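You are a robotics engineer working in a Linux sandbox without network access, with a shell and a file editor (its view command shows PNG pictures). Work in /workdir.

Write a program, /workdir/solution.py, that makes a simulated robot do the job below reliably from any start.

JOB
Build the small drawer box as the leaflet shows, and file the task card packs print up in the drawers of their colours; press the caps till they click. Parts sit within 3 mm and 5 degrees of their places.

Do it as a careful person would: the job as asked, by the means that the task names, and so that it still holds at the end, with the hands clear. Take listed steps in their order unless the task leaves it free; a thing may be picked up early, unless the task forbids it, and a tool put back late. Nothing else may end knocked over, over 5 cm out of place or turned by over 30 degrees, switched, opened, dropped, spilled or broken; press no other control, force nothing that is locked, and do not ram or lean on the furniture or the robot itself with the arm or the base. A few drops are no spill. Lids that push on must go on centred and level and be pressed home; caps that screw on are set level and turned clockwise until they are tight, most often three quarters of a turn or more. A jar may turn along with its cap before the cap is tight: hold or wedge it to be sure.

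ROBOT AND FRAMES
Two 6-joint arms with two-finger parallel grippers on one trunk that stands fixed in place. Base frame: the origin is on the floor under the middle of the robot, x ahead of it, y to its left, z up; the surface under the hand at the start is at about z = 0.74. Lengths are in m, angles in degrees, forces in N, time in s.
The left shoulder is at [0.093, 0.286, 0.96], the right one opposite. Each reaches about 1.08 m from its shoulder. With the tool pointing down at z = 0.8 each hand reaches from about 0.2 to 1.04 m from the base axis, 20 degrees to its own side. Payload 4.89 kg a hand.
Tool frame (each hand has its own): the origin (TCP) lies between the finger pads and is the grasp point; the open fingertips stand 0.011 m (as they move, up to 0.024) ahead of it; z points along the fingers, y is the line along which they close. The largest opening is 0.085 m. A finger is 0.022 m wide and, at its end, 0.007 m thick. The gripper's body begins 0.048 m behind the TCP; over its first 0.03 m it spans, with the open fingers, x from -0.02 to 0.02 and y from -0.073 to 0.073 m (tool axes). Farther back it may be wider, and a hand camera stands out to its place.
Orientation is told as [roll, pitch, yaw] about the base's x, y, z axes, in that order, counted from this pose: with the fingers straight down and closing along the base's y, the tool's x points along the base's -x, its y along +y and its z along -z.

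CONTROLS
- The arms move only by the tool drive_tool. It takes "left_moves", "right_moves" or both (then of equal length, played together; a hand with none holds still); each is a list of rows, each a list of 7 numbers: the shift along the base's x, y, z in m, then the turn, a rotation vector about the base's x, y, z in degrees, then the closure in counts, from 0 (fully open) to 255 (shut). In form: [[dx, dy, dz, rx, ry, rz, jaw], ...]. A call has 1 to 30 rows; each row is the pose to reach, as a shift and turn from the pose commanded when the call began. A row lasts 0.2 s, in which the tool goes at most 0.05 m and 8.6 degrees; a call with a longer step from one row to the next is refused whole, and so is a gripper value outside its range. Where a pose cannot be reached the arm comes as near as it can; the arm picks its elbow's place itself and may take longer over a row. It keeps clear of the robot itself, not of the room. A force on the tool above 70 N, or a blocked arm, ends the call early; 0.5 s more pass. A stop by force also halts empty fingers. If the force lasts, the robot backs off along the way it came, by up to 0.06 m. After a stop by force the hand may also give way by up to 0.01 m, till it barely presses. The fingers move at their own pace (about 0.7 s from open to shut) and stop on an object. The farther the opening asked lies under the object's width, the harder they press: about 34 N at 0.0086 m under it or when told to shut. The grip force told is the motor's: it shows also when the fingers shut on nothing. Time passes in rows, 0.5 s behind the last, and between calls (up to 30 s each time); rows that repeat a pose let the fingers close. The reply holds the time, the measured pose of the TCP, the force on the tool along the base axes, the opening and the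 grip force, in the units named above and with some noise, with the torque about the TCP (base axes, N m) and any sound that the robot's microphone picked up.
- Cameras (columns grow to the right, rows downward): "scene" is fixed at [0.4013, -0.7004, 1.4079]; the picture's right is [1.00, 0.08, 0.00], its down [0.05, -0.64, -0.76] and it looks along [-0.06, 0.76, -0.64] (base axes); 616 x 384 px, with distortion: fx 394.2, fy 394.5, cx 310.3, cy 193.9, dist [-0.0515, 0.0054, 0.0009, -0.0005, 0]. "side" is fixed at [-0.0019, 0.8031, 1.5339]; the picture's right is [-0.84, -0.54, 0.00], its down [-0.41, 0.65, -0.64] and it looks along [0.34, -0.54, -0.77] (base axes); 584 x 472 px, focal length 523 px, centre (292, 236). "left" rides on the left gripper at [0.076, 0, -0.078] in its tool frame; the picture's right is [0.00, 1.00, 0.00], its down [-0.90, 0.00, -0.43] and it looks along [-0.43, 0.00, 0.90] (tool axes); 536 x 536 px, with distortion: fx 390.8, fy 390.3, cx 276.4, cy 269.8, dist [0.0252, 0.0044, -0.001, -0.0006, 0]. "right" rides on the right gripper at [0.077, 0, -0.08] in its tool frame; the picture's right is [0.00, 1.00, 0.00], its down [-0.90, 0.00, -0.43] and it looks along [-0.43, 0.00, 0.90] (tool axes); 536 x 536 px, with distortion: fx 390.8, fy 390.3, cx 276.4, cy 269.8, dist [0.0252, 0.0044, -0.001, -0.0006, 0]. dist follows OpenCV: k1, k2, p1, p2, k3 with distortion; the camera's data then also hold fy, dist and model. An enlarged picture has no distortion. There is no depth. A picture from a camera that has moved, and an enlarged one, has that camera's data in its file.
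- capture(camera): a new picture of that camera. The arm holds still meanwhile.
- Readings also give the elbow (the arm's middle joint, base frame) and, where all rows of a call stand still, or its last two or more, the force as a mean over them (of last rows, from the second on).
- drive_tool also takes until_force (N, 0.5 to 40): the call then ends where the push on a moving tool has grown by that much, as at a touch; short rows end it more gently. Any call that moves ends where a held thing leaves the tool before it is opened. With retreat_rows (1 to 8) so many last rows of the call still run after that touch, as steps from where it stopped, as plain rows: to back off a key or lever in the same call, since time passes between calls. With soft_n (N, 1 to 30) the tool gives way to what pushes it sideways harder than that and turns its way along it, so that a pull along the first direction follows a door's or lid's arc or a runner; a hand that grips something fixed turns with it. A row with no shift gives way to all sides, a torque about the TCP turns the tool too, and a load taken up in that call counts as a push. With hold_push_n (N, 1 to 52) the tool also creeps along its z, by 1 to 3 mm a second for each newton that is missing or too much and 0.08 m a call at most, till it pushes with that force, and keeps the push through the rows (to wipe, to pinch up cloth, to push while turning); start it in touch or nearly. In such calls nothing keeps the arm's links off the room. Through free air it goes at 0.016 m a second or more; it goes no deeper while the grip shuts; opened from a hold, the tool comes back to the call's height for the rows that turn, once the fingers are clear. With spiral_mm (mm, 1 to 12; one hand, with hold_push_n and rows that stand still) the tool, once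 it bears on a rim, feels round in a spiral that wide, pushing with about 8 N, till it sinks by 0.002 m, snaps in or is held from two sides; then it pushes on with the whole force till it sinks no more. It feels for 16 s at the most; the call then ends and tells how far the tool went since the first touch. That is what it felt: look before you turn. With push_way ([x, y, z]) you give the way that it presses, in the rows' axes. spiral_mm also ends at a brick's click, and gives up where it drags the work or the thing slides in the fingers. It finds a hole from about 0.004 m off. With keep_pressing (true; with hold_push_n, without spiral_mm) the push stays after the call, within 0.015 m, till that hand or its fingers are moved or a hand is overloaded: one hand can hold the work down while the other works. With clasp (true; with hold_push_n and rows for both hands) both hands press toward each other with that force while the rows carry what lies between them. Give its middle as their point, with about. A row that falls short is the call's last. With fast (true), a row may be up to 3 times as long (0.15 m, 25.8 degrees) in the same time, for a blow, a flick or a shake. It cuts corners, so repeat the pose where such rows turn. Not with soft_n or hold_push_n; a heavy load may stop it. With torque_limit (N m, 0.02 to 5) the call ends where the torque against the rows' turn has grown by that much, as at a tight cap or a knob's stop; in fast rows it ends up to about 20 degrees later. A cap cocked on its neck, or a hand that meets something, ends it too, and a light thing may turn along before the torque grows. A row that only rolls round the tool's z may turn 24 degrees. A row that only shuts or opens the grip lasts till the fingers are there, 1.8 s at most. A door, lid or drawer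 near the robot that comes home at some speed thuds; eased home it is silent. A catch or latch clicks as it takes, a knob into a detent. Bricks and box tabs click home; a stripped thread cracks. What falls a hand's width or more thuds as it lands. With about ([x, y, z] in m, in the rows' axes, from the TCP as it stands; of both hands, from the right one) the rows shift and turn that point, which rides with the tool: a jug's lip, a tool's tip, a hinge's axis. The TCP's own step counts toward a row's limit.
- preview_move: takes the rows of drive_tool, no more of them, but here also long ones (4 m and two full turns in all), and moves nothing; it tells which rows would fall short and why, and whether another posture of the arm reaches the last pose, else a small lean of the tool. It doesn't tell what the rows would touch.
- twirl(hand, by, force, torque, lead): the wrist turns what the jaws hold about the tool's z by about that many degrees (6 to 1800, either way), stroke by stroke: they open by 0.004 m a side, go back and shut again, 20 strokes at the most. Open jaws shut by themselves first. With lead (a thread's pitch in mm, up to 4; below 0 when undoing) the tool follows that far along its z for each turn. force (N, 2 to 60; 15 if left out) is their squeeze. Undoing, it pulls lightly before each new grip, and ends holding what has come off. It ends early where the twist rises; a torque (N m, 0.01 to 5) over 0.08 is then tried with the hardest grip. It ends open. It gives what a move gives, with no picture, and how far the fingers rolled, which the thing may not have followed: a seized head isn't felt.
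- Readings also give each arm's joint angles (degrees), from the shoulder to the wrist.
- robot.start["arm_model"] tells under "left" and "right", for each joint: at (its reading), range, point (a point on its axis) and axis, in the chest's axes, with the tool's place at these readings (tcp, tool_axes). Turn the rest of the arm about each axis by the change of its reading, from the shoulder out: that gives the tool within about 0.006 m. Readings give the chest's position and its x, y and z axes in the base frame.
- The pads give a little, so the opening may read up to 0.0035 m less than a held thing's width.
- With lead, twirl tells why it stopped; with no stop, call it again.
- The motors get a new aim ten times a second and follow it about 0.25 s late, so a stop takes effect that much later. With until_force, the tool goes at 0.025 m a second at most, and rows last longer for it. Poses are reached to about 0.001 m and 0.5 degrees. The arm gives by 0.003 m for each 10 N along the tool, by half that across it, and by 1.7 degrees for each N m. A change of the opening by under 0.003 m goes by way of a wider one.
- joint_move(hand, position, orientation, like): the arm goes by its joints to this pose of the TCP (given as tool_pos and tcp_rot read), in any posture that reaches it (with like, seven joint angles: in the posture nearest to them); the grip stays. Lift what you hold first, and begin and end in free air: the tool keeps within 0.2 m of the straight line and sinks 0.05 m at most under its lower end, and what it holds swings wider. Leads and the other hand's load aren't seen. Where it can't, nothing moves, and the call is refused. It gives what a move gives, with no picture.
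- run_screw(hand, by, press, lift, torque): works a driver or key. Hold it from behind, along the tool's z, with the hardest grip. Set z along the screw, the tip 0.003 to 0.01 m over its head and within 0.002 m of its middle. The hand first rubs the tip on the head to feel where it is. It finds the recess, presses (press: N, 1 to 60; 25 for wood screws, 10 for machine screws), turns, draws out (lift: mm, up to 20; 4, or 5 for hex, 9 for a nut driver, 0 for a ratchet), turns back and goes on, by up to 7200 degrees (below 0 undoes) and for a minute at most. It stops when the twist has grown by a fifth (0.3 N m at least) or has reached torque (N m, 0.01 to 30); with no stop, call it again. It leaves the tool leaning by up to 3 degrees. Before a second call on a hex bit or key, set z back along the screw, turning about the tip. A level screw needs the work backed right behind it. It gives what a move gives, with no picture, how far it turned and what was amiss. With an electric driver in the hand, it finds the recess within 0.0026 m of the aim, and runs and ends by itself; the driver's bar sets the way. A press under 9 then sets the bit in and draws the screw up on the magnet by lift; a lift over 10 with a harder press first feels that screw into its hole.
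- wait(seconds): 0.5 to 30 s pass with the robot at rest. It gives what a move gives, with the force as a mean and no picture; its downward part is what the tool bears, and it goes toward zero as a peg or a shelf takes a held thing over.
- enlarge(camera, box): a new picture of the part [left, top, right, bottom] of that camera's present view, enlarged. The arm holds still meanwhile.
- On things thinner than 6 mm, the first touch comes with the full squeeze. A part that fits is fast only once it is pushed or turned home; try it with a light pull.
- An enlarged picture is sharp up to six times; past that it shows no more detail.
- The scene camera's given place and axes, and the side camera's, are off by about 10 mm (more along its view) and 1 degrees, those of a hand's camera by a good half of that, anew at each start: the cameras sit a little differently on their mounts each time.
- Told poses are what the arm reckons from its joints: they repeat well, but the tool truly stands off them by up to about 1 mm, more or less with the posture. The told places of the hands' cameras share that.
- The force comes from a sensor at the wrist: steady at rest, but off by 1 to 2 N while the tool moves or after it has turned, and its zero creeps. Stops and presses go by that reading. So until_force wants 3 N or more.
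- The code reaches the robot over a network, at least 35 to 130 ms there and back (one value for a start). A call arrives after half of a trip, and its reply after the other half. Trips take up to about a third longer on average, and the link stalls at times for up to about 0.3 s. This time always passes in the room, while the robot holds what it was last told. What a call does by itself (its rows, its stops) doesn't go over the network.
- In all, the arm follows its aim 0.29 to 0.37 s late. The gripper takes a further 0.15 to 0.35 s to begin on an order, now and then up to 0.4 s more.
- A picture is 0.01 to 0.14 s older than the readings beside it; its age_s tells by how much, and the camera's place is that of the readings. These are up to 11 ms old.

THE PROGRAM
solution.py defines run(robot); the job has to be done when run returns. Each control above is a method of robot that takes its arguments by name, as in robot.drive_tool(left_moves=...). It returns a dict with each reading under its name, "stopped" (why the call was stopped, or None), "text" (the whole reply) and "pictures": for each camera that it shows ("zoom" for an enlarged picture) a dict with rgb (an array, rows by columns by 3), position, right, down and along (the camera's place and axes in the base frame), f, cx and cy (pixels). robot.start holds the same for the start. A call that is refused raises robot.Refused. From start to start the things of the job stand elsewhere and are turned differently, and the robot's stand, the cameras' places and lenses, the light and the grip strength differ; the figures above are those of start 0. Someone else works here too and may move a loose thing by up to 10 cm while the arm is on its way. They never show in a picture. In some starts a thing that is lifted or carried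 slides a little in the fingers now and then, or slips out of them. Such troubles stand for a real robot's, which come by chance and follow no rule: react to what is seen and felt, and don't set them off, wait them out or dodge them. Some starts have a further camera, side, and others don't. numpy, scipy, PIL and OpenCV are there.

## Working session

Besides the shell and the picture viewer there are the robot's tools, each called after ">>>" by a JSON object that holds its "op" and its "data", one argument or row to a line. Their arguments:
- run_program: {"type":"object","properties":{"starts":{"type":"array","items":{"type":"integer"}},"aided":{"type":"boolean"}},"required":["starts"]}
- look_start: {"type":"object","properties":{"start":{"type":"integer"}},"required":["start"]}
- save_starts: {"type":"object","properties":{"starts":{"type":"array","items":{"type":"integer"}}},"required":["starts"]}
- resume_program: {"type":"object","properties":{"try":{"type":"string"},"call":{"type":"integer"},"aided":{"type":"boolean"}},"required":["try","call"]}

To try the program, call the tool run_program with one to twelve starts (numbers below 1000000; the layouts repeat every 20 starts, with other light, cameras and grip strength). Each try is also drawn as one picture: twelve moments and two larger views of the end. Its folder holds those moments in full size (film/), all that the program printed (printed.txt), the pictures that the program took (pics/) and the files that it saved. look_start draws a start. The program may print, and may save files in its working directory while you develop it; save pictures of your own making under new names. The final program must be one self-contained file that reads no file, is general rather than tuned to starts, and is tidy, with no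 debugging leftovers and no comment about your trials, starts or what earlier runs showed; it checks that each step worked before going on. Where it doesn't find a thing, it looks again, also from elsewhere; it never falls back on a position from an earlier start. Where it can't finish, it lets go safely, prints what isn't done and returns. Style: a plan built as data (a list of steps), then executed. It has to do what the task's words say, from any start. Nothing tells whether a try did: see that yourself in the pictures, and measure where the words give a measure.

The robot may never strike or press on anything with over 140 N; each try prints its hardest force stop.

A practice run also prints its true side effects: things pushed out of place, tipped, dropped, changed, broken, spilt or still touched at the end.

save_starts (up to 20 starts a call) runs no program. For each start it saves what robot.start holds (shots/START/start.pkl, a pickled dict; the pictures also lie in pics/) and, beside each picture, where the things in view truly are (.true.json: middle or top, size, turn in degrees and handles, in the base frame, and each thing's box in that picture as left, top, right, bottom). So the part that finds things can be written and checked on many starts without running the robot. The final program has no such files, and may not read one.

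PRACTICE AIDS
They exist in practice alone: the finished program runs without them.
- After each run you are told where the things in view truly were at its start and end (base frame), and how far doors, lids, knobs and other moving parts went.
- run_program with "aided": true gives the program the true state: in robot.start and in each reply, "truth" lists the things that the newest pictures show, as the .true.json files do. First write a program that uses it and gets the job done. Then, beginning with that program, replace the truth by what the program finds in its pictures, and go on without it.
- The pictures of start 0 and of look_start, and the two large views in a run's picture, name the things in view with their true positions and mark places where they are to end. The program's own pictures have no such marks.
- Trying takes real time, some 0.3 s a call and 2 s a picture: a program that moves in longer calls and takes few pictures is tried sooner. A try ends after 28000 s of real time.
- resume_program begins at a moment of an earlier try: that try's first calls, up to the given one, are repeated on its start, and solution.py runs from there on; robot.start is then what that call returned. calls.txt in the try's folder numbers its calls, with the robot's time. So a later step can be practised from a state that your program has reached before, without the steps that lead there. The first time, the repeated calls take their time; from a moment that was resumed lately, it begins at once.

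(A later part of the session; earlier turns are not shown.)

```bash
cd /workdir && cat src/f_job.py
```

```text
# ---------------------------------------------------------------- places

LANE = Kind("lane", Shape([box(88, 76, (0, 30)), box(66, (-184, 0), (0, 30))], []), [])
BACK_SLOT = shift(0, 47.5, FLOOR)
SIDE_SLOTS = (shift(58.75, 0, FLOOR), level(-58.75, 0, FLOOR, 180))
SHELVES = [shift(z=FLOOR + 33 * k) for k in range(len(COLOURS))]
AJAR = (-58, -58, -58, -11)
POCKETS = [shift(25.5 * side, 0, 4) for side in SIDES]
DROP = 6.0
PLATE_SEAT = shift(z=POST_TOP)
CAP_SEATS = [shift(x, y, POST_TOP + 5.5) for x, y in PINS]


def holding(hand, pose):
    """The tool's pose that gives the held thing this pose."""
    return pose @ inverse(hand.load.offset)


def upright(pose, height=0.0):
    """The pose stood straight, about the point at this height on its axis."""
    return level(*apply(pose, [0, 0, height]), yaw_of(pose)) @ shift(z=-height)


def turns(thing, pose):
    """All the poses in which the thing is the same as in this one."""
    return [pose @ turn(z=yaw) for yaw in range(0, 360, thing.kind.period)]


def table_area(bench):
    """The part of the table that is sure to be there: all between the things, and back to the leaflet's stand."""
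    points = [point[:2] for thing in bench.parts + bench.boards for point in thing.hull()]
    points += [(bench.leaflet.pose[0, 3] + 170, point[1]) for board in bench.boards for point in board.hull()]
    return cv2.convexHull(np.float32(points))


def on_table(bench, points):
    return all(cv2.pointPolygonTest(bench.area, point[:2].tolist(), False) >= 0 for point in points)


def in_lane(bench, site):
    lane = Thing(LANE, offset=site)
    return [thing for thing in bench.parts if thing is not bench.frame and not thing.carrier
            and lane.distances(apply(thing.pose, skin(thing.kind.bounds, 15))).min() < 0]


def choose_site(bench):
    """Where the frame can stand on the bare table with its front to the robot and room for a drawer before it."""
    floor, tall = patch(70, 60, 3, 20), skin(FRAME.bounds, 30)
    x, y = bench.frame.pose[:2, 3]
    options = []
    for dx, dy in itertools.product(range(-140, 141, 20), range(-130, 131, 10)):
        site = level(x + dx, y + dy, TABLE, -90)
        flat = min([50, *(board.distances(apply(site, floor)).min() for board in bench.boards)])
        room = min(thing.distances(apply(site, tall)).min() for thing in (bench.leaflet, bench.back, *bench.sides))
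        if flat > 10 and room > 25 and site[0, 3] > 390 and on_table(bench, apply(site, corners(BASE))):
            options.append((len(in_lane(bench, site)) - min(flat, 30) / 15 - min(room, 70) / 25 - site[0, 3] / 200, site))
    if not options:
        raise Setback("there is no room to build the box")
    return min(options, key=lambda option: option[0])[1]


def free_places(bench, thing):
    """Poses just over roomy, flat and near places where the thing could be laid; one that is upside down comes onto its side."""
    lane, reach = Thing(LANE, offset=bench.site), np.linalg.norm(thing.kind.bounds[1, :2])
    low, high = bench.area[:, 0].min(axis=0), bench.area[:, 0].max(axis=0)
    spots = patch((max(low[0], 240), high[0]), (low[1], high[1]), TABLE + 10, 12)
    rooms = np.min([other.distances(spots) - 30 * (other.hull()[:, 2].max() > TABLE + 60)
                    for other in (lane, *bench.around(thing, *bench.boards))], axis=0) - reach
    options = []
    for spot, room in zip(spots[rooms > 2], rooms[rooms > 2]):
        if on_table(bench, dots(ring(*spot, reach), 50)):
            rim = dots(ring(*spot[:2], TABLE + 3, max(reach, 40)), 20)
            on_board = np.any([board.distances(rim) < 0 for board in bench.boards] or [[False]], axis=0)
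            cramped = min(np.linalg.norm(spot[:2] - hand.base) for hand in bench.hands) < 295
            cost = np.linalg.norm(spot - thing.pose[:3, 3]) / 15 - min(room, 25) + 25 * (on_board.any() != on_board.all()) + 25 * cramped
            options.append((cost, level(*spot[:2], TABLE + BOARD * on_board.any(), yaw_of(thing.pose))))
    places = []
    for _, place in sorted(options, key=lambda option: option[0]):
        if len(places) < 3 and all(distance(place, other) > 20 for other in places):
            places.append(place)
    rests = [raised(thing.kind.tipped(tip), DROP) for tip in ((90, -90) if tilt_of(thing.pose) > 135 else (0,))]
    return [place @ turn(z=yaw) @ rest for place in places for yaw in range(0, 360, 45) for rest in rests]


# ---------------------------------------------------------------- carrying

def lift(hand):
    hand.move(raised(hand.pose, 30), step=12, rest=0)


def lay_down(bench, hand, goal):
    """Sets the held thing down and looks whether it stands there."""
    thing = hand.load
    bench.travel(hand, holding(hand, raised(goal, 30)))
    bench.check_load(hand, hand.look(thing.hull(10)))
    hand.move(holding(hand, raised(goal, 14)), rest=1)
    hand.move(holding(hand, raised(goal, -1.5)), step=2.5, until_force=5)
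    if tilt_of(hand.pose @ DOWN) > 40 and hand.stopped:
        hand.move(raised(hand.pose, 1.5), rest=0)
    bench.release(hand)
    thing.put(goal)
    hand.rise(HOVER)
    if not bench.confirm(thing, [hand.look(thing.hull(12))], identify):
        bench.lose(thing, "does not lie where it was put")


def lay_aside(bench, thing):
    taken = bench.take(thing, free_places(bench, thing), thing.kind.grips)
    if not taken:
        bench.lose(thing, "is out of reach")
    hand, goal = taken
    lift(hand)
    lay_down(bench, hand, raised(goal, -DROP))


def fetch(bench, thing, goals, holds=None):
    """Lifts the thing so that it can go to one of the goals, by way of free places if need be."""
    for _ in range(4):
        taken = bench.take(thing, goals, holds or thing.kind.grips)
        if taken:
            lift(taken[0])
            return taken
        if thing.kind not in (SIDE, BACK):
            lay_aside(bench, thing)
    bench.lose(thing, "is out of reach")


def clear_lane(bench, site, wanted):
    for thing in in_lane(bench, site):
        if thing is not wanted:
            lay_aside(bench, thing)


def measure_frame(bench, views):
    frame = bench.frame
    if not bench.confirm(frame, views, sweep, 24):
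        bench.lose(frame, "is not where it was")
    frame.put(bedded(upright(frame.pose, 70)))


def prepare(bench, thing, goals, holds=None):
    """Measures the frame with the hand that is going to bring this thing to it."""
    choice = bench.choose(thing, goals, holds or thing.kind.grips)
    measure_frame(bench, bench.look_at(bench.frame, hand=choice and choice[0]))


def aim(bench, view):
    """Measures the frame in a picture from the hand that holds a part over it."""
    frame = bench.frame
    found = fit(FRAME.shape, frame.pose, [view], (1.5, 1.5, 0.5, 0.2, 0.2, 0.7), bench.screens(frame), axes=PLATE_SEAT)
    if found.support < 0.6:
        bench.lose(frame, "is not where it was")
    frame.put(upright(found.pose, POST_TOP))


def feel_in(hand, mouth, depth, offsets):
    """Lowers the held part from over the mouth into it, trying these offsets till it goes in.

    It always comes down in stages, because the joints have some play and settle only while they turn one way.
    """
    for offset in offsets:
        place = mouth @ shift(*offset)
        hand.move(holding(hand, raised(place, 14)), step=5, rest=0, until_force=10)
        for height in (7, 2):
            hand.move(holding(hand, raised(place, height)), step=5, rest=0, until_force=8)
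        hand.move(holding(hand, raised(place, -depth)), step=1.2, rest=1, until_force=5)
        if not hand.stopped:
            return shift(*offset)
    raise Setback(f"the {hand.load.name} does not go in")


def leave_seated(bench, hand, carrier, seat, wider=14.0):
    """Lets go of the held thing in its seat and measures how it sits."""
    thing = hand.load
    bench.release(hand, carrier, wider)
    thing.offset = seat
    hand.rise(HOVER)
    check_seated(bench, thing, seat, [hand.look(thing.hull(12))])


def check_seated(bench, thing, seat, views):
    """Checks the thing in these views and, where they leave a doubt, along with its carrier in new ones."""
    if bench.confirm(thing, views) and lies_at(thing, thing.carrier.pose @ seat):
        return
    thing.offset = seat
    views = bench.look_at(thing, 3, 30)
    bench.confirm(thing.carrier, views)
    if not bench.confirm(thing, views):
        bench.lose(thing, "is not to be seen in its place")
    if not lies_at(thing, thing.carrier.pose @ seat):
        raise Setback(f"the {thing.name} does not sit in its place")


# ---------------------------------------------------------------- the steps

def put_back(bench):
    """Sets down what a hand still holds where it came from."""
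    for hand in bench.hands:
        if hand.load:
            thing = hand.load
            if hand.gap > 1:
                bench.travel(hand, raised(hand.source, 50))
                hand.move(raised(hand.source, -1), step=4, until_force=8)
            bench.release(hand)
            thing.lost = True
            hand.rise(HOVER)


def hands_empty(bench):
    return not any(hand.load for hand in bench.hands)


def survey(bench):
    views, spots = [], []
    for hand in bench.hands:
        own = bench.overview(hand)
        hand.mount = CAMERA_MOUNT
        spots.append(calibrate(hand, own))
        hand.white = table_colour(own)
        views += own
    bench.leaflet = find_leaflet(np.vstack(spots), views)
    for name, things in itertools.groupby([thing for thing in bench.parts if thing.lost], lambda thing: thing.name):
        if name == SIDE.name:
            views += bench.look_at(bench.back, 2, 70)
        if not bench.spot(list(things), views):
            raise Setback(f"a {name} is not to be seen")
    bench.racks = [fixture("rack", box(*((34, 12) if panel is bench.back else (16, 34)), (0, 42)), panel.pose)
                   for panel in (bench.back, *bench.sides)]
    bench.boards = find_boards(views, bench.frame.pose[:2, 3])
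    bench.area = table_area(bench)
    bench.site = choose_site(bench)


def surveyed(bench):
    return bench.site is not None


def find_strays(bench):
    for thing in bench.parts:
        if thing.lost:
            bench.find_again(thing)


def all_found(bench):
    return not any(thing.lost for thing in bench.parts)


def stand_frame(bench):
    clear_lane(bench, bench.site, bench.frame)
    lay_down(bench, *fetch(bench, bench.frame, [bench.site]))


def frame_stands(bench):
    return surveyed(bench) and lies_at(bench.frame, bench.site, *((120, 25) if bench.riders(bench.frame) else (8, 4)))


def fit_panel(bench, panel, slot):
    if panel.kind is BACK:
        prepare(bench, panel, turns(panel, bench.frame.pose @ slot))
    hand, goal = fetch(bench, panel, turns(panel, bench.frame.pose @ slot))
    slot = inverse(bench.frame.pose) @ goal
    panel.bound = bench.frame, slot
    # Outside the frame the panel's near end stands out against the light table.
    bench.travel(hand, holding(hand, bench.frame.pose @ shift(*24 * unit(slot[:2, 3]), PIN_TOP + 4) @ slot))
    ends = panel.hull(7)
    bench.check_load(hand, hand.look(ends[apply(inverse(hand.pose), ends)[:, 0] > 0]))
    aim(bench, hand.look())
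    goal = bench.frame.pose @ slot
    hand.move(holding(hand, raised(goal, PIN_TOP - 4)))
    offsets = [(0, 0), (0.6, 0), (-0.6, 0), (0, 0.9), (0, -0.9), (1.2, 0), (-1.2, 0), (0.6, 0.9), (-0.6, -0.9), (-0.6, 0.9), (0.6, -0.9)]
    goal = goal @ feel_in(hand, raised(goal, POST_TOP - FLOOR), 7, offsets if panel.kind is SIDE else [o[::-1] for o in offsets])
    hand.move(holding(hand, raised(goal, 4)), step=5, rest=0, until_force=15)
    hand.move(holding(hand, raised(goal, -5)), step=1.5, until_force=6)
    if panel.pose[2, 3] > goal[2, 3] + 12:
        raise Setback(f"the {panel.name} sticks in its grooves")
    leave_seated(bench, hand, bench.frame, slot)


def in_frame(bench, thing, seat):
    return thing.carrier is bench.frame and not thing.lost and lies_at(thing, bench.frame.pose @ seat)


def threading(shelf, side):
    """Poses in the frame that lead a drawer in with one back corner first.

    The corner goes to its post and down onto its runner, which line the drawer up before the rest follows.
    """
    high, dip = (3, 10) if shelf[2, 3] > FLOOR else (-0.3, -1)
    stages = [(-3, -52, 8, 5, dip), (-3, -52, high, 5, dip), (-3, -40, high, 5, dip), (2, -40, high, 5, dip),
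              (2, -40, high, 0, dip), (1, -40, -0.5, 0, dip), (0.5, -38, -0.3, 0, 0)]
    return [shelf @ shift((52.5 + x) * side, y, z) @ turn(z=yaw * side) @ turn(x=pitch) @ shift(-52.5 * side, -43.75)
            for x, y, z, yaw, pitch in stages]


def start_drawer(bench, drawer, shelf, ajar):
    """Brings the empty drawer so far onto its runners that it stays there."""
    frame, seat = bench.frame, shelf @ shift(y=ajar)
    drawer.bound = frame, seat
    clear_lane(bench, frame.pose, drawer)
    prepare(bench, drawer, [frame.pose @ seat], FRONT_GRIPS)
    hand, _ = fetch(bench, drawer, [frame.pose @ seat], FRONT_GRIPS)
    outside, gripped = frame.pose @ shelf @ shift(0, -122, 12), drawer.offset
    bench.travel(hand, holding(hand, outside))
    bench.check_load(hand, hand.look())
    if lies_at(drawer, hand.pose @ gripped, 2.2, 1.5):
        drawer.offset = gripped
    bench.tried[drawer] += 1
    way = [holding(hand, frame.pose @ pose) for pose in (*threading(shelf, SIDES[bench.tried[drawer] % 2]), raised(seat, 0.3))]
    hand.move(way[0], step=10, rest=0)
    hand.drive([pose for a, b in zip(way, way[1:]) for pose in (*between(a, b, 4, 3), b)], until_force=14)
    if hand.stopped or not bench.stays(frame, hand.look(), 7):
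        hand.move(shift(*(outside[:2, 3] - drawer.pose[:2, 3])) @ hand.pose, step=5)
        bench.lose(frame, f"has caught the {drawer.name} at its opening")
    bench.release(hand, frame)
    hand.rise(HOVER)
    views = bench.look_at(drawer, margin=50, hand=hand)
    drawer.offset, drawer.lost = seat @ turn(x=2), True
    measure_frame(bench, views)
    if not bench.confirm(drawer, views) or not on_shelf(bench, drawer, shelf, ajar):
        bench.lose(drawer, "does not rest on its runners")


def on_shelf(bench, drawer, shelf, ajar):
    return drawer.carrier is bench.frame and not drawer.lost and any(
        lies_at(drawer, bench.frame.pose @ shelf @ shift(y=y), 8, 9) for y in range(ajar, 1, 2))


def file_pack(bench, pack, drawer):
    """The fingers don't fit into the drawer, so the pack's far end is set down first and the held end let go."""
    def tilted(height):
        return drawer.pose @ pocket @ shift(0, 34.6 + height / 6, height) @ turn(x=-15) @ shift(y=-35)

    others = [other.pose for other in bench.riders(drawer) if other is not pack]
    pocket = max(POCKETS, key=lambda place: min((distance(drawer.pose @ place, other) for other in others), default=0))
    pack.bound = drawer, pocket
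    hand, goal = fetch(bench, pack, [tilted(14)], FOOT_GRIPS)
    bench.travel(hand, holding(hand, shift(*drawer.pose[:3, :3] @ [0, -38, 24]) @ goal))
    view = hand.look()
    bench.check_load(hand, view)
    if not bench.confirm(drawer, [view]):
        bench.lose(drawer, "is not where it was")
    tools = [holding(hand, tilted(height)) for height in np.arange(0.5, 16, 0.5)]
    tool = next((tool for tool in tools if bench.gaps(hand.body(tool, hand.gap + 9), hand).min() > 1.3), None)
    if tool is None:
        raise Setback(f"the {pack.name} has slid too far in the fingers")
    hand.move(raised(tool, 34), step=15, rest=0)
    hand.move(raised(tool, 27), rest=0, until_force=6)
    hand.move(tool, step=4, until_force=4)
    if hand.stopped and distance(hand.pose, tool) > 4:
        bench.lose(drawer, "is in the way of the pack")
    bench.release(hand, drawer, 9)
    pack.offset = pocket
    hand.rise(HOVER)
    views = [hand.look(drawer.hull(5))]
    bench.confirm(drawer, views)
    check_seated(bench, pack, pocket, views)


def filed(bench, pack, drawer):
    return pack.carrier is drawer and not pack.lost and any(lies_at(pack, drawer.pose @ pocket, 3, 5) for pocket in POCKETS)


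def shut_drawer(bench, drawer, shelf):
    """Pushes the drawer home with a fingertip on each side of its knob."""
    def pushing(y):
        return bench.frame.pose @ shelf @ shift(y=y) @ PUSH

    def depth():
        return (inverse(bench.frame.pose) @ drawer.pose)[1, 3]

    hands = [hand for hand in bench.hands if hand.reaches(pushing(-90)) and hand.reaches(pushing(0))]
    hand = min(hands or bench.hands, key=lambda hand: np.linalg.norm(hand.base - drawer.pose[:2, 3]))
    measure_frame(bench, bench.look_at(bench.frame, hand=hand))
    bench.travel(hand, raised(pushing(depth() - 16), 40))
    hand.grip(36)
    hand.move(pushing(depth() - 14), step=15, rest=0)
    reach = 0.0
    for _ in range(3):
        hand.move(pushing(reach), step=3, until_force=5)
        drawer.put(bench.frame.pose @ shelf @ shift(y=reach - distance(hand.pose, pushing(reach))), bench.frame)
        hand.move(pushing(depth() - 12), rest=0)
        if not bench.confirm(drawer, [hand.look()]) or depth() > -1.3:
            break
        reach = min(reach - depth(), 4)
    hand.move(pushing(depth() - 30), step=15, rest=0)
    hand.rise(HOVER)
    check_seated(bench, drawer, shelf, [])


def fit_plate(bench, plate, seat):
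    prepare(bench, plate, turns(plate, bench.frame.pose @ seat))
    hand, goal = fetch(bench, plate, turns(plate, bench.frame.pose @ seat))
    seat = inverse(bench.frame.pose) @ goal
    plate.bound = bench.frame, seat
    bench.travel(hand, holding(hand, raised(goal, 32)))
    bench.check_load(hand, hand.look())
    goal = goal @ feel_in(hand, raised(goal, PIN_TOP - POST_TOP), 7, [(0, 0), (1.5, 0), (-1.5, 0), (0, 1.5), (0, -1.5)])
    hand.move(holding(hand, raised(goal, -3)), step=2, until_force=8)
    leave_seated(bench, hand, bench.frame, seat)


def press_cap(bench, cap, seat):
    hand, goal = fetch(bench, cap, turns(cap, raised(bench.frame.pose @ seat, 10)))
    seat = inverse(bench.frame.pose) @ raised(goal, -10)
    # Held a little away from the camera, the cap leaves its pin in view.
    bench.travel(hand, holding(hand, raised(goal, 18)) @ shift(x=-14))
    bench.check_load(hand, hand.look(cap.hull(10)))
    aim(bench, hand.look())
    goal, clicks = bench.frame.pose @ seat, hand.clicks
    goal = goal @ feel_in(hand, raised(goal, PIN_TOP - seat[2, 3]), 5, [(0, 0), (1.4, 0), (-1.4, 0), (0, 1.4), (0, -1.4)])
    for push in (14, 8, 8):
        hand.move(holding(hand, raised(goal, -12)), step=1, until_force=push)
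        if hand.clicks > clicks:
            leave_seated(bench, hand, bench.frame, seat)
            return
    raise Setback("the cap does not click")


def clear_hands(bench):
    bench.make_way(None)


def hands_clear(bench):
    return all(distance(hand.pose, hand.rest) < 30 for hand in bench.hands)


# ---------------------------------------------------------------- the plan

TRIES, ROUNDS = 6, 150


@dataclass(eq=False)
class Step:
    """What to do, and how to tell that it is done."""
    text: str
    action: object
    done: object
    arguments: tuple = ()


def make_plan(bench):
    plan = [Step("free the hands", put_back, hands_empty),
            Step("find the parts", survey, surveyed),
            Step("find what has moved", find_strays, all_found),
            Step("stand the frame with its front to the robot", stand_frame, frame_stands),
            Step("slide in the back panel", fit_panel, in_frame, (bench.back, BACK_SLOT))]
    plan += [Step(f"slide in side panel {k}", fit_panel, in_frame, pair) for k, pair in enumerate(zip(bench.sides, SIDE_SLOTS), 1)]
    for colour, shelf, ajar in zip(COLOURS, SHELVES, AJAR):
        drawer = bench.drawers[colour]
        plan.append(Step(f"start the {colour} drawer on its runners", start_drawer, on_shelf, (drawer, shelf, ajar)))
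        plan += [Step(f"file {colour} pack {k}", file_pack, filed, (pack, drawer)) for k, pack in enumerate(bench.packs[colour], 1)]
        plan.append(Step(f"shut the {colour} drawer", shut_drawer, in_frame, (drawer, shelf)))
    plan.append(Step("set the top plate on the pins", fit_plate, in_frame, (bench.plate, PLATE_SEAT)))
    plan += [Step(f"press on cap {k}", press_cap, in_frame, pair) for k, pair in enumerate(zip(bench.caps, CAP_SEATS), 1)]
    return plan + [Step("take the hands away", clear_hands, hands_clear)]


def run(robot):
    """Always does the first step of the plan that is not done, so a mishap leads back to the step that mends it."""
    def open_steps():
        return [step for step in plan if not step.done(bench, *step.arguments)]

    def attempt(step):
        try:
            step.action(bench, *step.arguments)
        except (Setback, robot.Refused) as setback:
            print(f"While trying to {step.text}: {setback}.")
        return step.done(bench, *step.arguments)

    bench = Bench(robot)
    plan, failures = make_plan(bench), Counter()
    for _ in range(ROUNDS):
        step = next(iter(open_steps()), None)
        if not step or failures[step] == TRIES:
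            break
        failures[step] = 0 if attempt(step) else failures[step] + 1
    for step in (plan[0], plan[-1]):
        if step in open_steps():
            attempt(step)
    undone = "; ".join(step.text for step in open_steps())
    print(f"Not done: {undone}." if undone else "The box is built and the packs are filed.")
```

```bash
cd /workdir && cat devtail.py; echo -----; cat t7.py; echo -----; cat mock.py; echo ----; cat lg.sh fails.sh sf.py tr.py; ls runs | tail -20; df -h . | tail -1
```

```text
# ======== development only
import pickle, time, traceback, os, sys
np.set_printoptions(precision=1,suppress=True,linewidth=170)
def vec(T): return np.r_[T[:3,3],rotation_of(T)]
LOG=open('log.txt','w',buffering=1)
def log(*a): print(*a,file=LOG)
os.makedirs('v',exist_ok=True)
_T=Counter(); _N=Counter(); RESUME=None; LAX=False
_n=[0]; _truth=[None]; _calls=[0]
_vi=View.__init__
def _init(self,hand,picture):
    _vi(self,hand,picture); self.n=-1
    if 'position' in picture:
        self.n=_n[0]; _n[0]+=1
        pic={k:v for k,v in picture.items() if k!='rgb'}; pic['png']=cv2.imencode('.jpg',np.asarray(picture['rgb']),[1,98,cv2.IMWRITE_JPEG_SAMPLING_FACTOR,cv2.IMWRITE_JPEG_SAMPLING_FACTOR_444])[1]
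        pickle.dump(dict(hand=hand.name,pose=hand.pose,gap=hand.gap,picture=pic,truth=_truth[0]),open(f'v/{self.n}.pkl','wb'))
View.__init__=_init
_fit=fit; _k=[0]
KINDS={'frame':FRAME,'side':SIDE,'back':BACK,'drawer':DRAWER,'pack':PACK,'plate':PLATE,'cap':CAP}
def _name(shape): return next((n for n,k in KINDS.items() if k.shape is shape),None)
def fit(shape,guess,views,spread,others=(),**kw):
    r=_fit(shape,guess,views,spread,others,**kw); nm=_name(shape)
    if views and views[0].n>=0 and not (sys._getframe(1).f_code.co_name=='measure' and sys._getframe(2).f_locals.get('found') and r.support<.85):
        _k[0]+=1; r.k=_k[0]
        if _quiet[0]<2 or sys._getframe(2).f_locals.get('best') is None or sys._getframe(2).f_locals['best'].pose is guess: pickle.dump(dict(name=nm or vars(shape),guess=guess,views=[v.n for v in views],spread=spread,kw=kw,others=[(s.solids,p) for s,p in others],pose=r.pose),open(f'v/f{_k[0]}.pkl','wb'))
        pickle.dump({h.name:(h.mount,h.white) for h in _B[0].hands},open('v/hands.pkl','wb'))
        f=sys._getframe(1)
        while f.f_code.co_name in ('<genexpr>','settle','identify','confirm','<listcomp>'): f=f.f_back
        if not _quiet[0]: log(f'  fit{_k[0]} {f.f_code.co_name} {nm} v{[v.n for v in views]} s={r.support:.2f} n={sum(len(m[1]) for m in r.matches)} d={vec(inverse(guess)@r.pose)} at {r.pose[:3,3]}')
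    return r
_quiet=[0]; _id=identify
def identify(kind,guess,views,others):
    k=_k[0]; _quiet[0]=1
    try: r=_id(kind,guess,views,others)
    finally: _quiet[0]=0
    f=sys._getframe(1)
    while f.f_code.co_name in ('<genexpr>','confirm','<listcomp>'): f=f.f_back
    log(f'  fit{getattr(r,"k",0)} {f.f_code.co_name} id {kind.name} s={r.support:.2f} n={sum(len(m[1]) for m in r.matches)} d={vec(inverse(guess)@r.pose)} at {r.pose[:3,3]} tilt {tilt_of(r.pose):.0f}'); return r
_sw=sweep
def sweep(kind,guess,*a):
    k=_k[0]; _quiet[0]=2
    try: r=_sw(kind,guess,*a)
    finally: _quiet[0]=0
    log(f'  fit{getattr(r,"k",0)} sweep {kind.name} x{_k[0]-k} s={r.support:.2f} n={sum(len(m[1]) for m in r.matches)} d={vec(inverse(guess)@r.pose)} at {r.pose[:3,3]}'); return r
_ag=agreement
def agreement(*a):
    r=_ag(*a); log(f'    agree {r:.2f}'); return r
class Spy:
    def __init__(s,r):
        s.r=r; s.start=r.start; s.Refused=r.Refused
        if RESUME: s.start=dict(r.start,pictures={n:s.capture(camera=n)['pictures'][n] for n in ('left','right')})
    def __getattr__(s,n):
        def call(**kw):
            _calls[0]+=1
            t=time.time(); r=getattr(s.r,n)(**kw); _T[n]+=time.time()-t; _N[n]+=1; _truth[0]=r.get('truth',_truth[0])
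            if n=='drive_tool':
                h='left' if 'left_moves' in kw else 'right'; o={k:v for k,v in kw.items() if 'moves' not in k}
                f=sys._getframe(1)
                while f.f_code.co_name in ('drive','move','grip'): f=f.f_back
                extra={k:v for k,v in r.items() if 'sound' in k or 'hear' in k}
                log(f"    #{_calls[0]} {f.f_code.co_name} {h[0]} {np.array(r[h+'_tool_pos'])*1000} F{np.array(r[h+'_wrist_force'])} g{r[h+'_finger_gap']*1000:.1f}",o or '',(r['stopped'] or '')[:90],extra or '',[l for l in r['text'].split('\n') if any(w in l for w in ('click','thud','sound'))] or '')
            if n=='preview_move' and 'fall short' in r['text']: log('    PREVIEW',list(kw),len(list(kw.values())[0]),r['text'][:400].replace('\n',' | '))
            return r
        return call
def _save(b,text):
    if b.site is not None and not any(h.load for h in b.hands) and not os.path.exists(f'v/{text}.state'): pickle.dump(dict(parts=[(t.offset,b.parts.index(t.carrier) if t.carrier in b.parts else None,t.lost) for t in b.parts],hands=[(h.mount,h.white,h.jaw) for h in b.hands],leaflet=b.leaflet.pose,boards=[(t.name,t.kind.bounds,t.pose) for t in b.boards],racks=[(t.name,t.kind.bounds,t.pose) for t in b.racks],bound=[t.bound and (b.parts.index(t.bound[0]),t.bound[1]) for t in b.parts],site=b.site,area=b.area),open(f'v/{text}.state','wb'))
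def _load(b,run,text):
    d=pickle.load(open(f'/workdir/runs/{run}/v/{text}.state','rb'))
    for t,(o,c,l) in zip(b.parts,d['parts']): t.offset,t.carrier,t.lost=o,None if c is None else b.parts[c],l
    for h,x in zip(b.hands,d['hands']): h.mount,h.white,h.jaw=x
    b.leaflet=Thing(LEAFLET,offset=d['leaflet'],lost=False); b.boards=[fixture(*x) for x in d['boards']]; b.site,b.area=d['site'],d['area']; b.racks=[fixture(*x) for x in d['racks']]
    for t,x in zip(b.parts,d['bound']): t.bound=x and (b.parts[x[0]],x[1])
_B=[None]; _mp=make_plan; _run=run
def make_plan(bench):
    _B[0]=bench; plan=_mp(bench); t0=time.time()
    def wrapped(step):
        def action(*a):
            log(f'STEP {step.text} t={time.time()-t0:.0f} cpu={time.process_time():.0f} call={_calls[0]}')
            _save(bench,_calls[0])
            try:
                step.action(*a)
                if a[1:] and a[1].carrier: log('  SEAT',step.text,vec(a[1].offset))
            except Exception as e:
                log('  FAIL',step.text,':',repr(e),[f'{f.name}:{f.lineno}' for f in traceback.extract_tb(e.__traceback__)[1:]])
                if not (LAX and 'sit in its place' in str(e)): raise
        return Step(step.text,action,step.done,step.arguments)
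    if RESUME:
        _load(bench,*RESUME)
    return [wrapped(s) for s in plan if not any(w in s.text for w in SKIP)]
def run(robot):
    t0=time.time()
    try: _run(Spy(robot))
    except Exception as e: print(repr(e)); log(traceback.format_exc())
    log(f'END t={time.time()-t0:.0f} cpu={time.process_time():.0f} pics={_n[0]}',{k:(_N[k],round(v)) for k,v in _T.items()})
-----
exec(open('/workdir/sf.py').read().split("if __name__")[0])
def state(R,call):
    d=pickle.load(open(f'{R}/v/{call}.state','rb'))
    b=Bench(types.SimpleNamespace(start=pickle.load(open('shots/0/start.pkl','rb'))))
    for t,(o,c,l) in zip(b.parts,d['parts']): t.offset,t.carrier,t.lost=o,None if c is None else b.parts[c],l
    b.leaflet=Thing(LEAFLET,offset=d['leaflet'],lost=False); b.boards=[fixture(*x) for x in d['boards']]; b.site,b.area=d['site'],d['area']; b.racks=[fixture(*x) for x in d['racks']]
    for t,x in zip(b.parts,d['bound']): t.bound=x and (b.parts[x[0]],x[1])
    return b
def test(b,t,views,true=None):
    t0=time.time(); t.lost=True
    alike=[apply(o.pose,corners(s)) for o in b.known() if not o.rides_on(t) and o.colour in (t.colour,None) and (o.colour==t.colour or o is b.leaflet) for s in o.kind.shape.solids]
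    P=locate(t.kind,t.colour,views,alike,t.pose); t1=time.time(); out=[]
    for p in P[:3]:
        f=max((settle(t.kind,q,views,b.screens(t)) for q in lookalikes(t.kind,p)),key=lambda f:f.evidence); out.append((f,p))
    f,p=max(out,key=lambda o:o[0].evidence); c=t.kind.blocks[0][1].mean(0)
    ink=[round(float(title_ink(q,views)),2) for q in lookalikes(PACK,f.pose)] if t.kind is PACK else ''
    print(f'{t.name:14}',' '.join(f'{o[0].support:.2f}' for o in out),'coarse err',np.round(apply(p,c)-apply(f.pose,c)),round(min(angle(q,f.pose) for q in lookalikes(t.kind,p))),'| off',np.round(apply(f.pose,c)-apply(t.pose,c)),round(angle(f.pose,t.pose)),f'{t1-t0:.1f}s {time.time()-t1:.1f}s',ink,flush=True); t.lost=False
    return f
if __name__=='__main__':
    R=rundir('026_start7'); b=state(R,105); test(b,next(t for t in b.parts if t.lost),[getview(R,n) for n in (26,27,28)])
    R=rundir('026_start4'); b=state(R,213); test(b,next(t for t in b.parts if t.lost),[getview(R,n) for n in (48,49,50)])
    R=rundir('026_start13'); b=state(R,355); t0=time.time(); f=sweep(FRAME,b.frame.pose,[getview(R,n) for n in (81,82,83)],b.screens(b.frame)); print(f.support,vec(f.pose),time.time()-t0)
    R=rundir('026_start'+sys.argv[1]); c=min(int(p.split('/')[-1][:-6]) for p in glob.glob(R+'/v/*.state')); b=state(R,c); V=[getview(R,n) for n in range(13)]
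    for t in b.parts[:1]+b.parts[2:]: test(b,t,clearest(t.kind,t.pose,V))
-----
exec(open('off.py').read())
import traceback
class R:
    class Refused(Exception): pass
    def __init__(s): s.start=pickle.load(open('shots/0/start.pkl','rb')); s.st=dict(s.start); s.rows=0
    def preview_move(s,**k): return {'text':''}
    def drive_tool(s,**k):
        n='left' if 'left_moves' in k else 'right'; rows=np.array(k[n+'_moves']); r=rows[-1]; s.rows+=len(rows)
        assert np.linalg.norm(np.diff(np.vstack([[0,0,0],rows[:,:3]]),axis=0),axis=1).max()<=0.05
        Rs=Rotation.from_rotvec(np.vstack([[0,0,0],rows[:,3:6]]),degrees=True); assert np.degrees((Rs[1:]*Rs[:-1].inv()).magnitude()).max()<=8.6
        s.st[n+'_tool_pos']=np.array(s.st[n+'_tool_pos'])+r[:3]
        s.st[n+'_tcp_rot']=(Rs[-1]*Rotation.from_euler('xyz',s.st[n+'_tcp_rot'],degrees=True)).as_euler('xyz',degrees=True)
        g=np.interp(r[6],[0,60,130,200,255],[85.3,65.2,42.3,18.4,0])
        if r[6]==255:
            g=s.st[n+'_finger_gap']*1000; f=sys._getframe(1)
            while f and not isinstance(f.f_locals.get('grip'),Grip): f=f.f_back
            if f: g=f.f_locals['grip'].width-1
        s.st[n+'_finger_gap']=g/1000; s.st['heard']='snap' if k.get('until_force')==14 else None; return s.st
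def state(s):
    r=R(); b=Bench(r); d=pickle.load(open(f'st/{s}.pkl','rb'))
    for t,p in zip(b.parts,d['parts']): t.put(p)
    fx=[fixture(*f) for f in d['fix']]; b.leaflet,b.boards=fx[0],fx[1:]
    b.area=table_area(b); return r,b
Hand.look=lambda s,p=None: types.SimpleNamespace(hand=s)
_la=lay_aside
def lay_aside(b,t): ASIDE.append(t.name); _la(b,t)
Bench.confirm=lambda b,t,*a,**k: setattr(t,"lost",False) or True
Bench.check_load=lambda *a,**k: True
fit=lambda shape,guess,*a,**k: Fit(guess,1.0)
def plan_view(b,S=.4):
    im=np.full((int(760*S),int(1320*S),3),200,'u1'); P=lambda p: np.int32(np.c_[700-p[:,1],920-p[:,0]]*S)
    col={'green':(0,160,0),'yellow':(0,210,240),'pink':(160,100,240),'blue':(230,140,40),None:(70,20,20)}
    for t in b.boards: cv2.fillConvexPoly(im,cv2.convexHull(P(t.hull())),(140,180,210))
    L=apply(b.leaflet.pose,patch(b.leaflet.kind.bounds[:,0],b.leaflet.kind.bounds[:,1],0,5)); cv2.fillConvexPoly(im,cv2.convexHull(P(L[L[:,2]>740])),(255,255,255))
    cv2.polylines(im,[P(b.area[:,0])],True,(90,90,90))
    for t in b.parts: cv2.fillConvexPoly(im,cv2.convexHull(P(t.hull())),col[t.colour])
    if b.site is not None: cv2.polylines(im,[cv2.convexHull(P(apply(b.site,corners(LANE.bounds))))],True,(0,0,255))
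    return im
if __name__=='__main__':
    ims=[]
    for s in map(int,sys.argv[1:]):
        r,b=state(s); t0=time.time(); out=''; ASIDE=[]
        try: b.site=choose_site(b); out=[t.name for t in in_lane(b,b.site)]
        except Setback as e: print(e)
        ims.append(plan_view(b))
        for st in make_plan(b)[3:]:
            try: st.action(b,*st.arguments)
            except Exception as e: print(s,"FAIL",st.text,repr(e),[vec(a.pose) for a in st.arguments if isinstance(a,Thing)],vec(b.frame.pose)); break
        print(s,len(out),ASIDE,b.site[:2,3],'rows',r.rows,'cpu',round(time.time()-t0))
    sheet(ims,3)
----
#!/bin/bash
# lg.sh START "from step text" [max lines]
f=$(ls -d /workdir/runs/*_start$1 | tail -1)/log.txt
sed -n "/STEP.*$2/,\$p" $f | sed -E 's/  +/ /g; s/\[ /[/g; s/ \]/]/g; s/\{.until_force.: ([0-9]+)\}/uf\1/; s/stopped in row [0-9]+ \([a-z]+ hand\): /STOP /' | cut -c1-170 | head -n ${3:-150}
#!/bin/bash
# fails.sh RUNNO
for d in /workdir/runs/$1_*; do echo "== $(basename $d)"; grep -E "FAIL|^END|Error" $d/log.txt | sed -E "s/Setback\(//; s/ \{.drive_tool.*//; s/[']//g; s/  +/ /g" | cut -c1-${2:-170}; done
# sf.py RUN fit numbers... : draws fits ; vN draws plain view
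exec(open('/workdir/off.py').read())
KINDS={'frame':FRAME,'side':SIDE,'back':BACK,'drawer':DRAWER,'pack':PACK,'plate':PLATE,'cap':CAP}
def rundir(r): return sorted(glob.glob(f'/workdir/runs/{r}*'))[-1] if not r.startswith('s') else sorted(glob.glob(f'/workdir/runs/*_start{r[1:]}'))[-1]
def getview(R,n):
    d=pickle.load(open(f'{R}/v/{n}.pkl','rb')); h=fake(d['hand']); h.pose,h.gap=d['pose'],d['gap']
    try: h.mount,h.white=pickle.load(open(f'{R}/v/hands.pkl','rb'))[h.name]
    except FileNotFoundError: pass
    v=View(h,dict(d['picture'],rgb=cv2.imdecode(d['picture']['png'],1))); v.truth=d['truth']; v.n=n; return v
def getfit(R,k):
    f=pickle.load(open(f'{R}/v/f{k}.pkl','rb')); f['views']=[getview(R,n) for n in f['views']]
    if isinstance(f['name'],str): f['shape']=KINDS[f['name']].shape
    else: f['shape']=Shape([],[]); f['shape'].__dict__.update(f['name'])
    f['others']=[(Shape(s,[]),p) for s,p in f['others']]; return f
def refit(f,**kw): return fit(f['shape'],f['guess'],f['views'],kw.get('spread',f['spread']),f['others'],**f['kw'])
def show(v,f=None,pose=None,S=536,label=''):
    sc=S/536; im=cv2.resize((255*(v.rgb/255)**.7).astype('u1')[:,:,::-1],(S,S),interpolation=cv2.INTER_CUBIC if sc>=1 else cv2.INTER_AREA)
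    if f:
        _,px,nn=edge_samples(f['shape'],f['pose'] if pose is None else pose,v,f['others'],True)
        if len(px):
            off=np.abs(v.edge_table(px,nn,5)[0][:,10])
            for p,o in zip(px,off): cv2.circle(im,tuple(int(round(x*16)) for x in (p+.5)*sc-.5),14,(0,255,0) if o<1.2 else (0,0,255),-1,16,4)
    cv2.putText(im,f'{label} v{v.n}',(4,16),0,.5,(0,255,255),1,16); return im
if __name__=='__main__':
    import os
    R=rundir(sys.argv[1]); ims=[]; S=int(os.environ.get('S',500))
    for a in sys.argv[2:]:
        if a[0]=='v': ims.append(show(getview(R,int(a[1:])),S=S))
        else: f=getfit(R,int(a)); ims+=[show(v,f,S=S,label='f'+a) for v in f['views']]
    sheet(ims,min(len(ims),1610//S))
# tr.py RUN words views... : truth at these views
import sys,pickle,glob
R=sorted(glob.glob(f'/workdir/runs/{sys.argv[1]}'))[-1]
for n in sys.argv[3:]:
    t=pickle.load(open(f'{R}/v/{n}.pkl','rb'))['truth']
    for x in t or []:
        if any(w in x['name'] for w in sys.argv[2].split(',')): print(n,x['name'],{k:v for k,v in x.items() if k not in('name','box','boxes','size')})
019_start8
020_start8
021_start8
022_start8
023_start0
023_start1
023_start13
023_start2
023_start4
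023_start7
024_start13
024_start2
025_start13
025_start2
026_start1
026_start13
026_start2
026_start4
026_start5
026_start7
/dev/vda        252G  3.0G   79G   4% /
```

```bash
cd /workdir && cat off.py; for s in 1 5 13 2; do grep -n "approach id drawer" runs/026_start$s/log.txt | cut -c1-150; done
```

```text
import glob, pickle, types, time, sys
for f in sorted(glob.glob('/workdir/src/*.py')): exec(compile(open(f).read(),f,'exec'))
np.set_printoptions(precision=2,suppress=True,linewidth=170)
def fake(name):
    h=Hand.__new__(Hand); h.name=name; h.side=1 if name=='left' else -1; h.base=np.array([60.,420*h.side]); h.mount=CAMERA_MOUNT; h.zoom=1.; h.white=np.ones(3); h.gap=85.3; h.pose=np.eye(4); return h
def load(path):
    H={n:fake(n) for n in ('left','right')}; V=[]
    for d in pickle.load(open(path,'rb')):
        if 'tp' in d:
            h=H[d['arm']]; h.pose=shift(*d['tp']*1000); h.pose[:3,:3]=d['tR']; v=View(h,d)
        else:
            h=H[d['hand']]; h.pose=d['pose']; h.gap=d['gap']; v=View(h,d['picture'])
            if 'mount' in d: h.mount,h.white=d['mount'],d['white']
        v.truth=d.get('truth'); v.d=d; V.append(v)
    return H,V
def vec(T): return np.r_[T[:3,3],rotation_of(T)]
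def draw(view,items,scale=1,crop=None,gamma=0.8):
    im=(255*(view.rgb/255)**gamma).astype('u1')[:,:,::-1]; o=np.zeros(2)
    if crop:
        c=view.project(apply(items[0][1],items[0][0].points.mean(0))); o=np.clip(c-crop/2,0,536-crop).astype(int); im=im[o[1]:o[1]+crop,o[0]:o[0]+crop]
    im=cv2.resize(im,None,fx=scale,fy=scale,interpolation=cv2.INTER_CUBIC)
    for sh,T in items:
        for p in edge_samples(sh,T,view,(),True)[1]:
            cv2.circle(im,tuple(int(round(x*16)) for x in (p-o+.5)*scale-.5),12,(0,0,255),-1,16,4)
    return im
def sheet(ims,n,out='/workdir/v/a.jpg'):
    ims=list(ims)+[np.zeros_like(ims[0])]*(-len(ims)%n)
    cv2.imwrite(out,np.vstack([np.hstack(ims[i:i+n]) for i in range(0,len(ims),n)]),[1,93])
210:  fit197 approach id drawer s=0.96 n=379 d=[ 0.3 -0.   0.4  0.3 -0.7  0. ] at [425.  181.3 745.4] tilt 0
226:  fit203 approach id drawer s=0.81 n=278 d=[-0.5 -0.   0.4 -0.3  0.2 -0.1] at [465.3 265.6 745.8] tilt 0
249:  fit210 approach id drawer s=0.76 n=259 d=[-0.5 -0.6  0.7  0.2 -0.1  0. ] at [462.7 266.5 745.9] tilt 0
197:  fit222 approach id drawer s=0.79 n=235 d=[ 0.5 -0.7  0.7 -0.3 -0.4  0.1] at [475.2 279.6 745.9] tilt 0
314:  fit1826 approach id drawer s=0.69 n=107 d=[ 2.2 -0.4 -0.8 -0.   0.3 -0.2] at [510.5  93.9 751. ] tilt 2
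335:  fit1834 approach id drawer s=0.70 n=102 d=[ 2.2  0.6 -0.5  1.2  1.3 -0.1] at [510.9  93.7 751.2] tilt 2
357:  fit3286 approach id drawer s=0.70 n=108 d=[ 2.2 -0.6 -0.6  0.2  1.1  0.1] at [510.5  93.6 751. ] tilt 2
380:  fit4738 approach id drawer s=0.72 n=133 d=[-1.2 -1.6 -2.6 -3.2  0.2 -0. ] at [509.4  97.3 749.1] tilt 3
404:  fit4746 approach id drawer s=0.68 n=110 d=[-2.3  1.3 -1.2  1.7  0.4 -0.1] at [511.8  97.7 751.2] tilt 2
258:  fit225 approach id drawer s=0.76 n=226 d=[ 0.2  0.2  0.8  0.   0.5 -0.1] at [491.5 327.7 746.1] tilt 0
211:  fit237 approach id drawer s=0.78 n=257 d=[ 0.1  0.6  0.9  0.6  0.5 -0. ] at [425.1 280.1 745.2] tilt 0
312:  fit391 approach id drawer s=0.78 n=260 d=[-0.   0.9  0.7  1.   0.5 -0. ] at [447.3 475.6 745.8] tilt 1
```

```bash
cd /workdir && grep -n "drawer" runs/026_start5/log.txt | grep -v "#" | head -30 | cut -c1-170; S=530 python3 sf.py 026_start5 222 v0 v1
```

```text
34:  fit15 spot id drawer s=0.79 n=1223 d=[-0.9  0.6  2.1  0.5  0.6 -0. ] at [474.4 279.2 745.1] tilt 1
35:  fit17 spot id drawer s=0.95 n=1158 d=[ 1.   0.6  2.5 -0.4  0.6  0.8] at [321.4 416.5 745.5] tilt 1
36:  fit19 spot id drawer s=0.80 n=1241 d=[-2.9  0.3  1.7  0.2  0.8  0.2] at [474.7 429.  744.7] tilt 1
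37:  fit21 spot id drawer s=0.84 n=1330 d=[ 3.  -2.1  2.3  0.7  0.2 -0. ] at [349.1 279.  745.3] tilt 1
190:STEP start the green drawer on its runners t=557 cpu=67 call=222
197:  fit222 approach id drawer s=0.79 n=235 d=[ 0.5 -0.7  0.7 -0.3 -0.4  0.1] at [475.2 279.6 745.9] tilt 0
202:  fit224 stays drawer v[55] s=0.82 n=114 d=[ 0.1  0.2 -0.7  0.5  0.4 -0. ] at [475.  279.8 745.3]
207:  fit225 measure drawer v[56] s=1.00 n=63 d=[ 0.6  0.1  0.1  0.2 -0.4  0.2] at [396.6  96.8 764.2]
218:  FAIL start the green drawer on its runners : Setback('the frame is not where it was') ['start_drawer:1554', 'measure_frame:1373', 'lose:1213']
226:  fit355 find_again id drawer s=0.90 n=597 d=[ 0.8  0.6 -1.2  0.2  0.1 -0.1] at [460.4  95.7 751. ] tilt 0
239:  fit360 file_pack drawer v[67] s=0.75 n=126 d=[ 0.1  1.1  1.6  1.6 -1.3 -1. ] at [461.5  95.5 752.6]
246:  fit361 file_pack drawer v[68] s=0.83 n=306 d=[-0.7 -0.3 -1.5 -0.8  1.2  0.9] at [461.2  96.2 751. ]
261:  fit366 file_pack drawer v[71] s=0.79 n=130 d=[-0.7  0.5  1.6  0.9  0.6  0.5] at [461.7  96.9 752.6]
268:  fit367 file_pack drawer v[72] s=0.87 n=314 d=[ 0.4  0.2 -1.1 -0.8 -0.7 -0.4] at [461.9  96.4 751.6]
271:STEP shut the green drawer t=830 cpu=129 call=316
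283:  fit371 shut_drawer drawer v[75] s=0.75 n=161 d=[ 0.6  3.1  0.8  2.3 -0.3 -0.2] at [507.2  95.7 752.8]
286:  fit372 shut_drawer drawer v[76] s=0.77 n=166 d=[ 0.2  2.4  0.5  1.7 -0.3 -0.2] at [508.9  96.  752.5]
289:  fit373 shut_drawer drawer v[77] s=0.70 n=149 d=[ 0.1  3.   0.6  1.8 -0.1  0.2] at [511.3  96.  752.6]
298:  fit375 check_seated drawer v[78, 80, 79] s=0.66 n=525 d=[  0.4 -11.3  -0.6   1.7   1.8   0.4] at [514.5  96.5 751.4]
299:  FAIL shut the green drawer : Setback('the green drawer is not to be seen in its place') ['shut_drawer:1623', 'check_seated:1425', 'lose:1213']
303:  fit376 find_again id drawer s=0.24 n=151 d=[ 0.8  3.7  0.6 -1.1  0.   0.3] at [471.4  96.3 752.3] tilt 1
307:  fit1823 sweep drawer x1446 s=0.76 n=571 d=[  0.8 -14.9  -0.1   0.2   1.1   0.2] at [510.8  96.1 751.8]
309:STEP start the green drawer on its runners t=1724 cpu=521 call=367
314:  fit1826 approach id drawer s=0.69 n=107 d=[ 2.2 -0.4 -0.8 -0.   0.3 -0.2] at [510.5  93.9 751. ] tilt 2
321:  FAIL start the green drawer on its runners : Setback('the green drawer is not where it was seen') ['start_drawer:1537', 'fetch:1355', 'take:1200', 'lose:1213']
325:  fit1828 find_again id drawer s=0.25 n=173 d=[-0.1  3.8  0.6  1.1  1.   0.2] at [471.4  96.5 752.6] tilt 2
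329:  fit1831 sweep drawer x2 s=0.81 n=602 d=[-2.  -0.2  0.6 -0.1 -1.2 -0. ] at [510.3  95.9 751.7]
330:STEP start the green drawer on its runners t=1786 cpu=525 call=398
335:  fit1834 approach id drawer s=0.70 n=102 d=[ 2.2  0.6 -0.5  1.2  1.3 -0.1] at [510.9  93.7 751.2] tilt 2
342:  FAIL start the green drawer on its runners : Setback('the green drawer is not where it was seen') ['start_drawer:1537', 'fetch:1355', 'take:1200', 'lose:1213']
```

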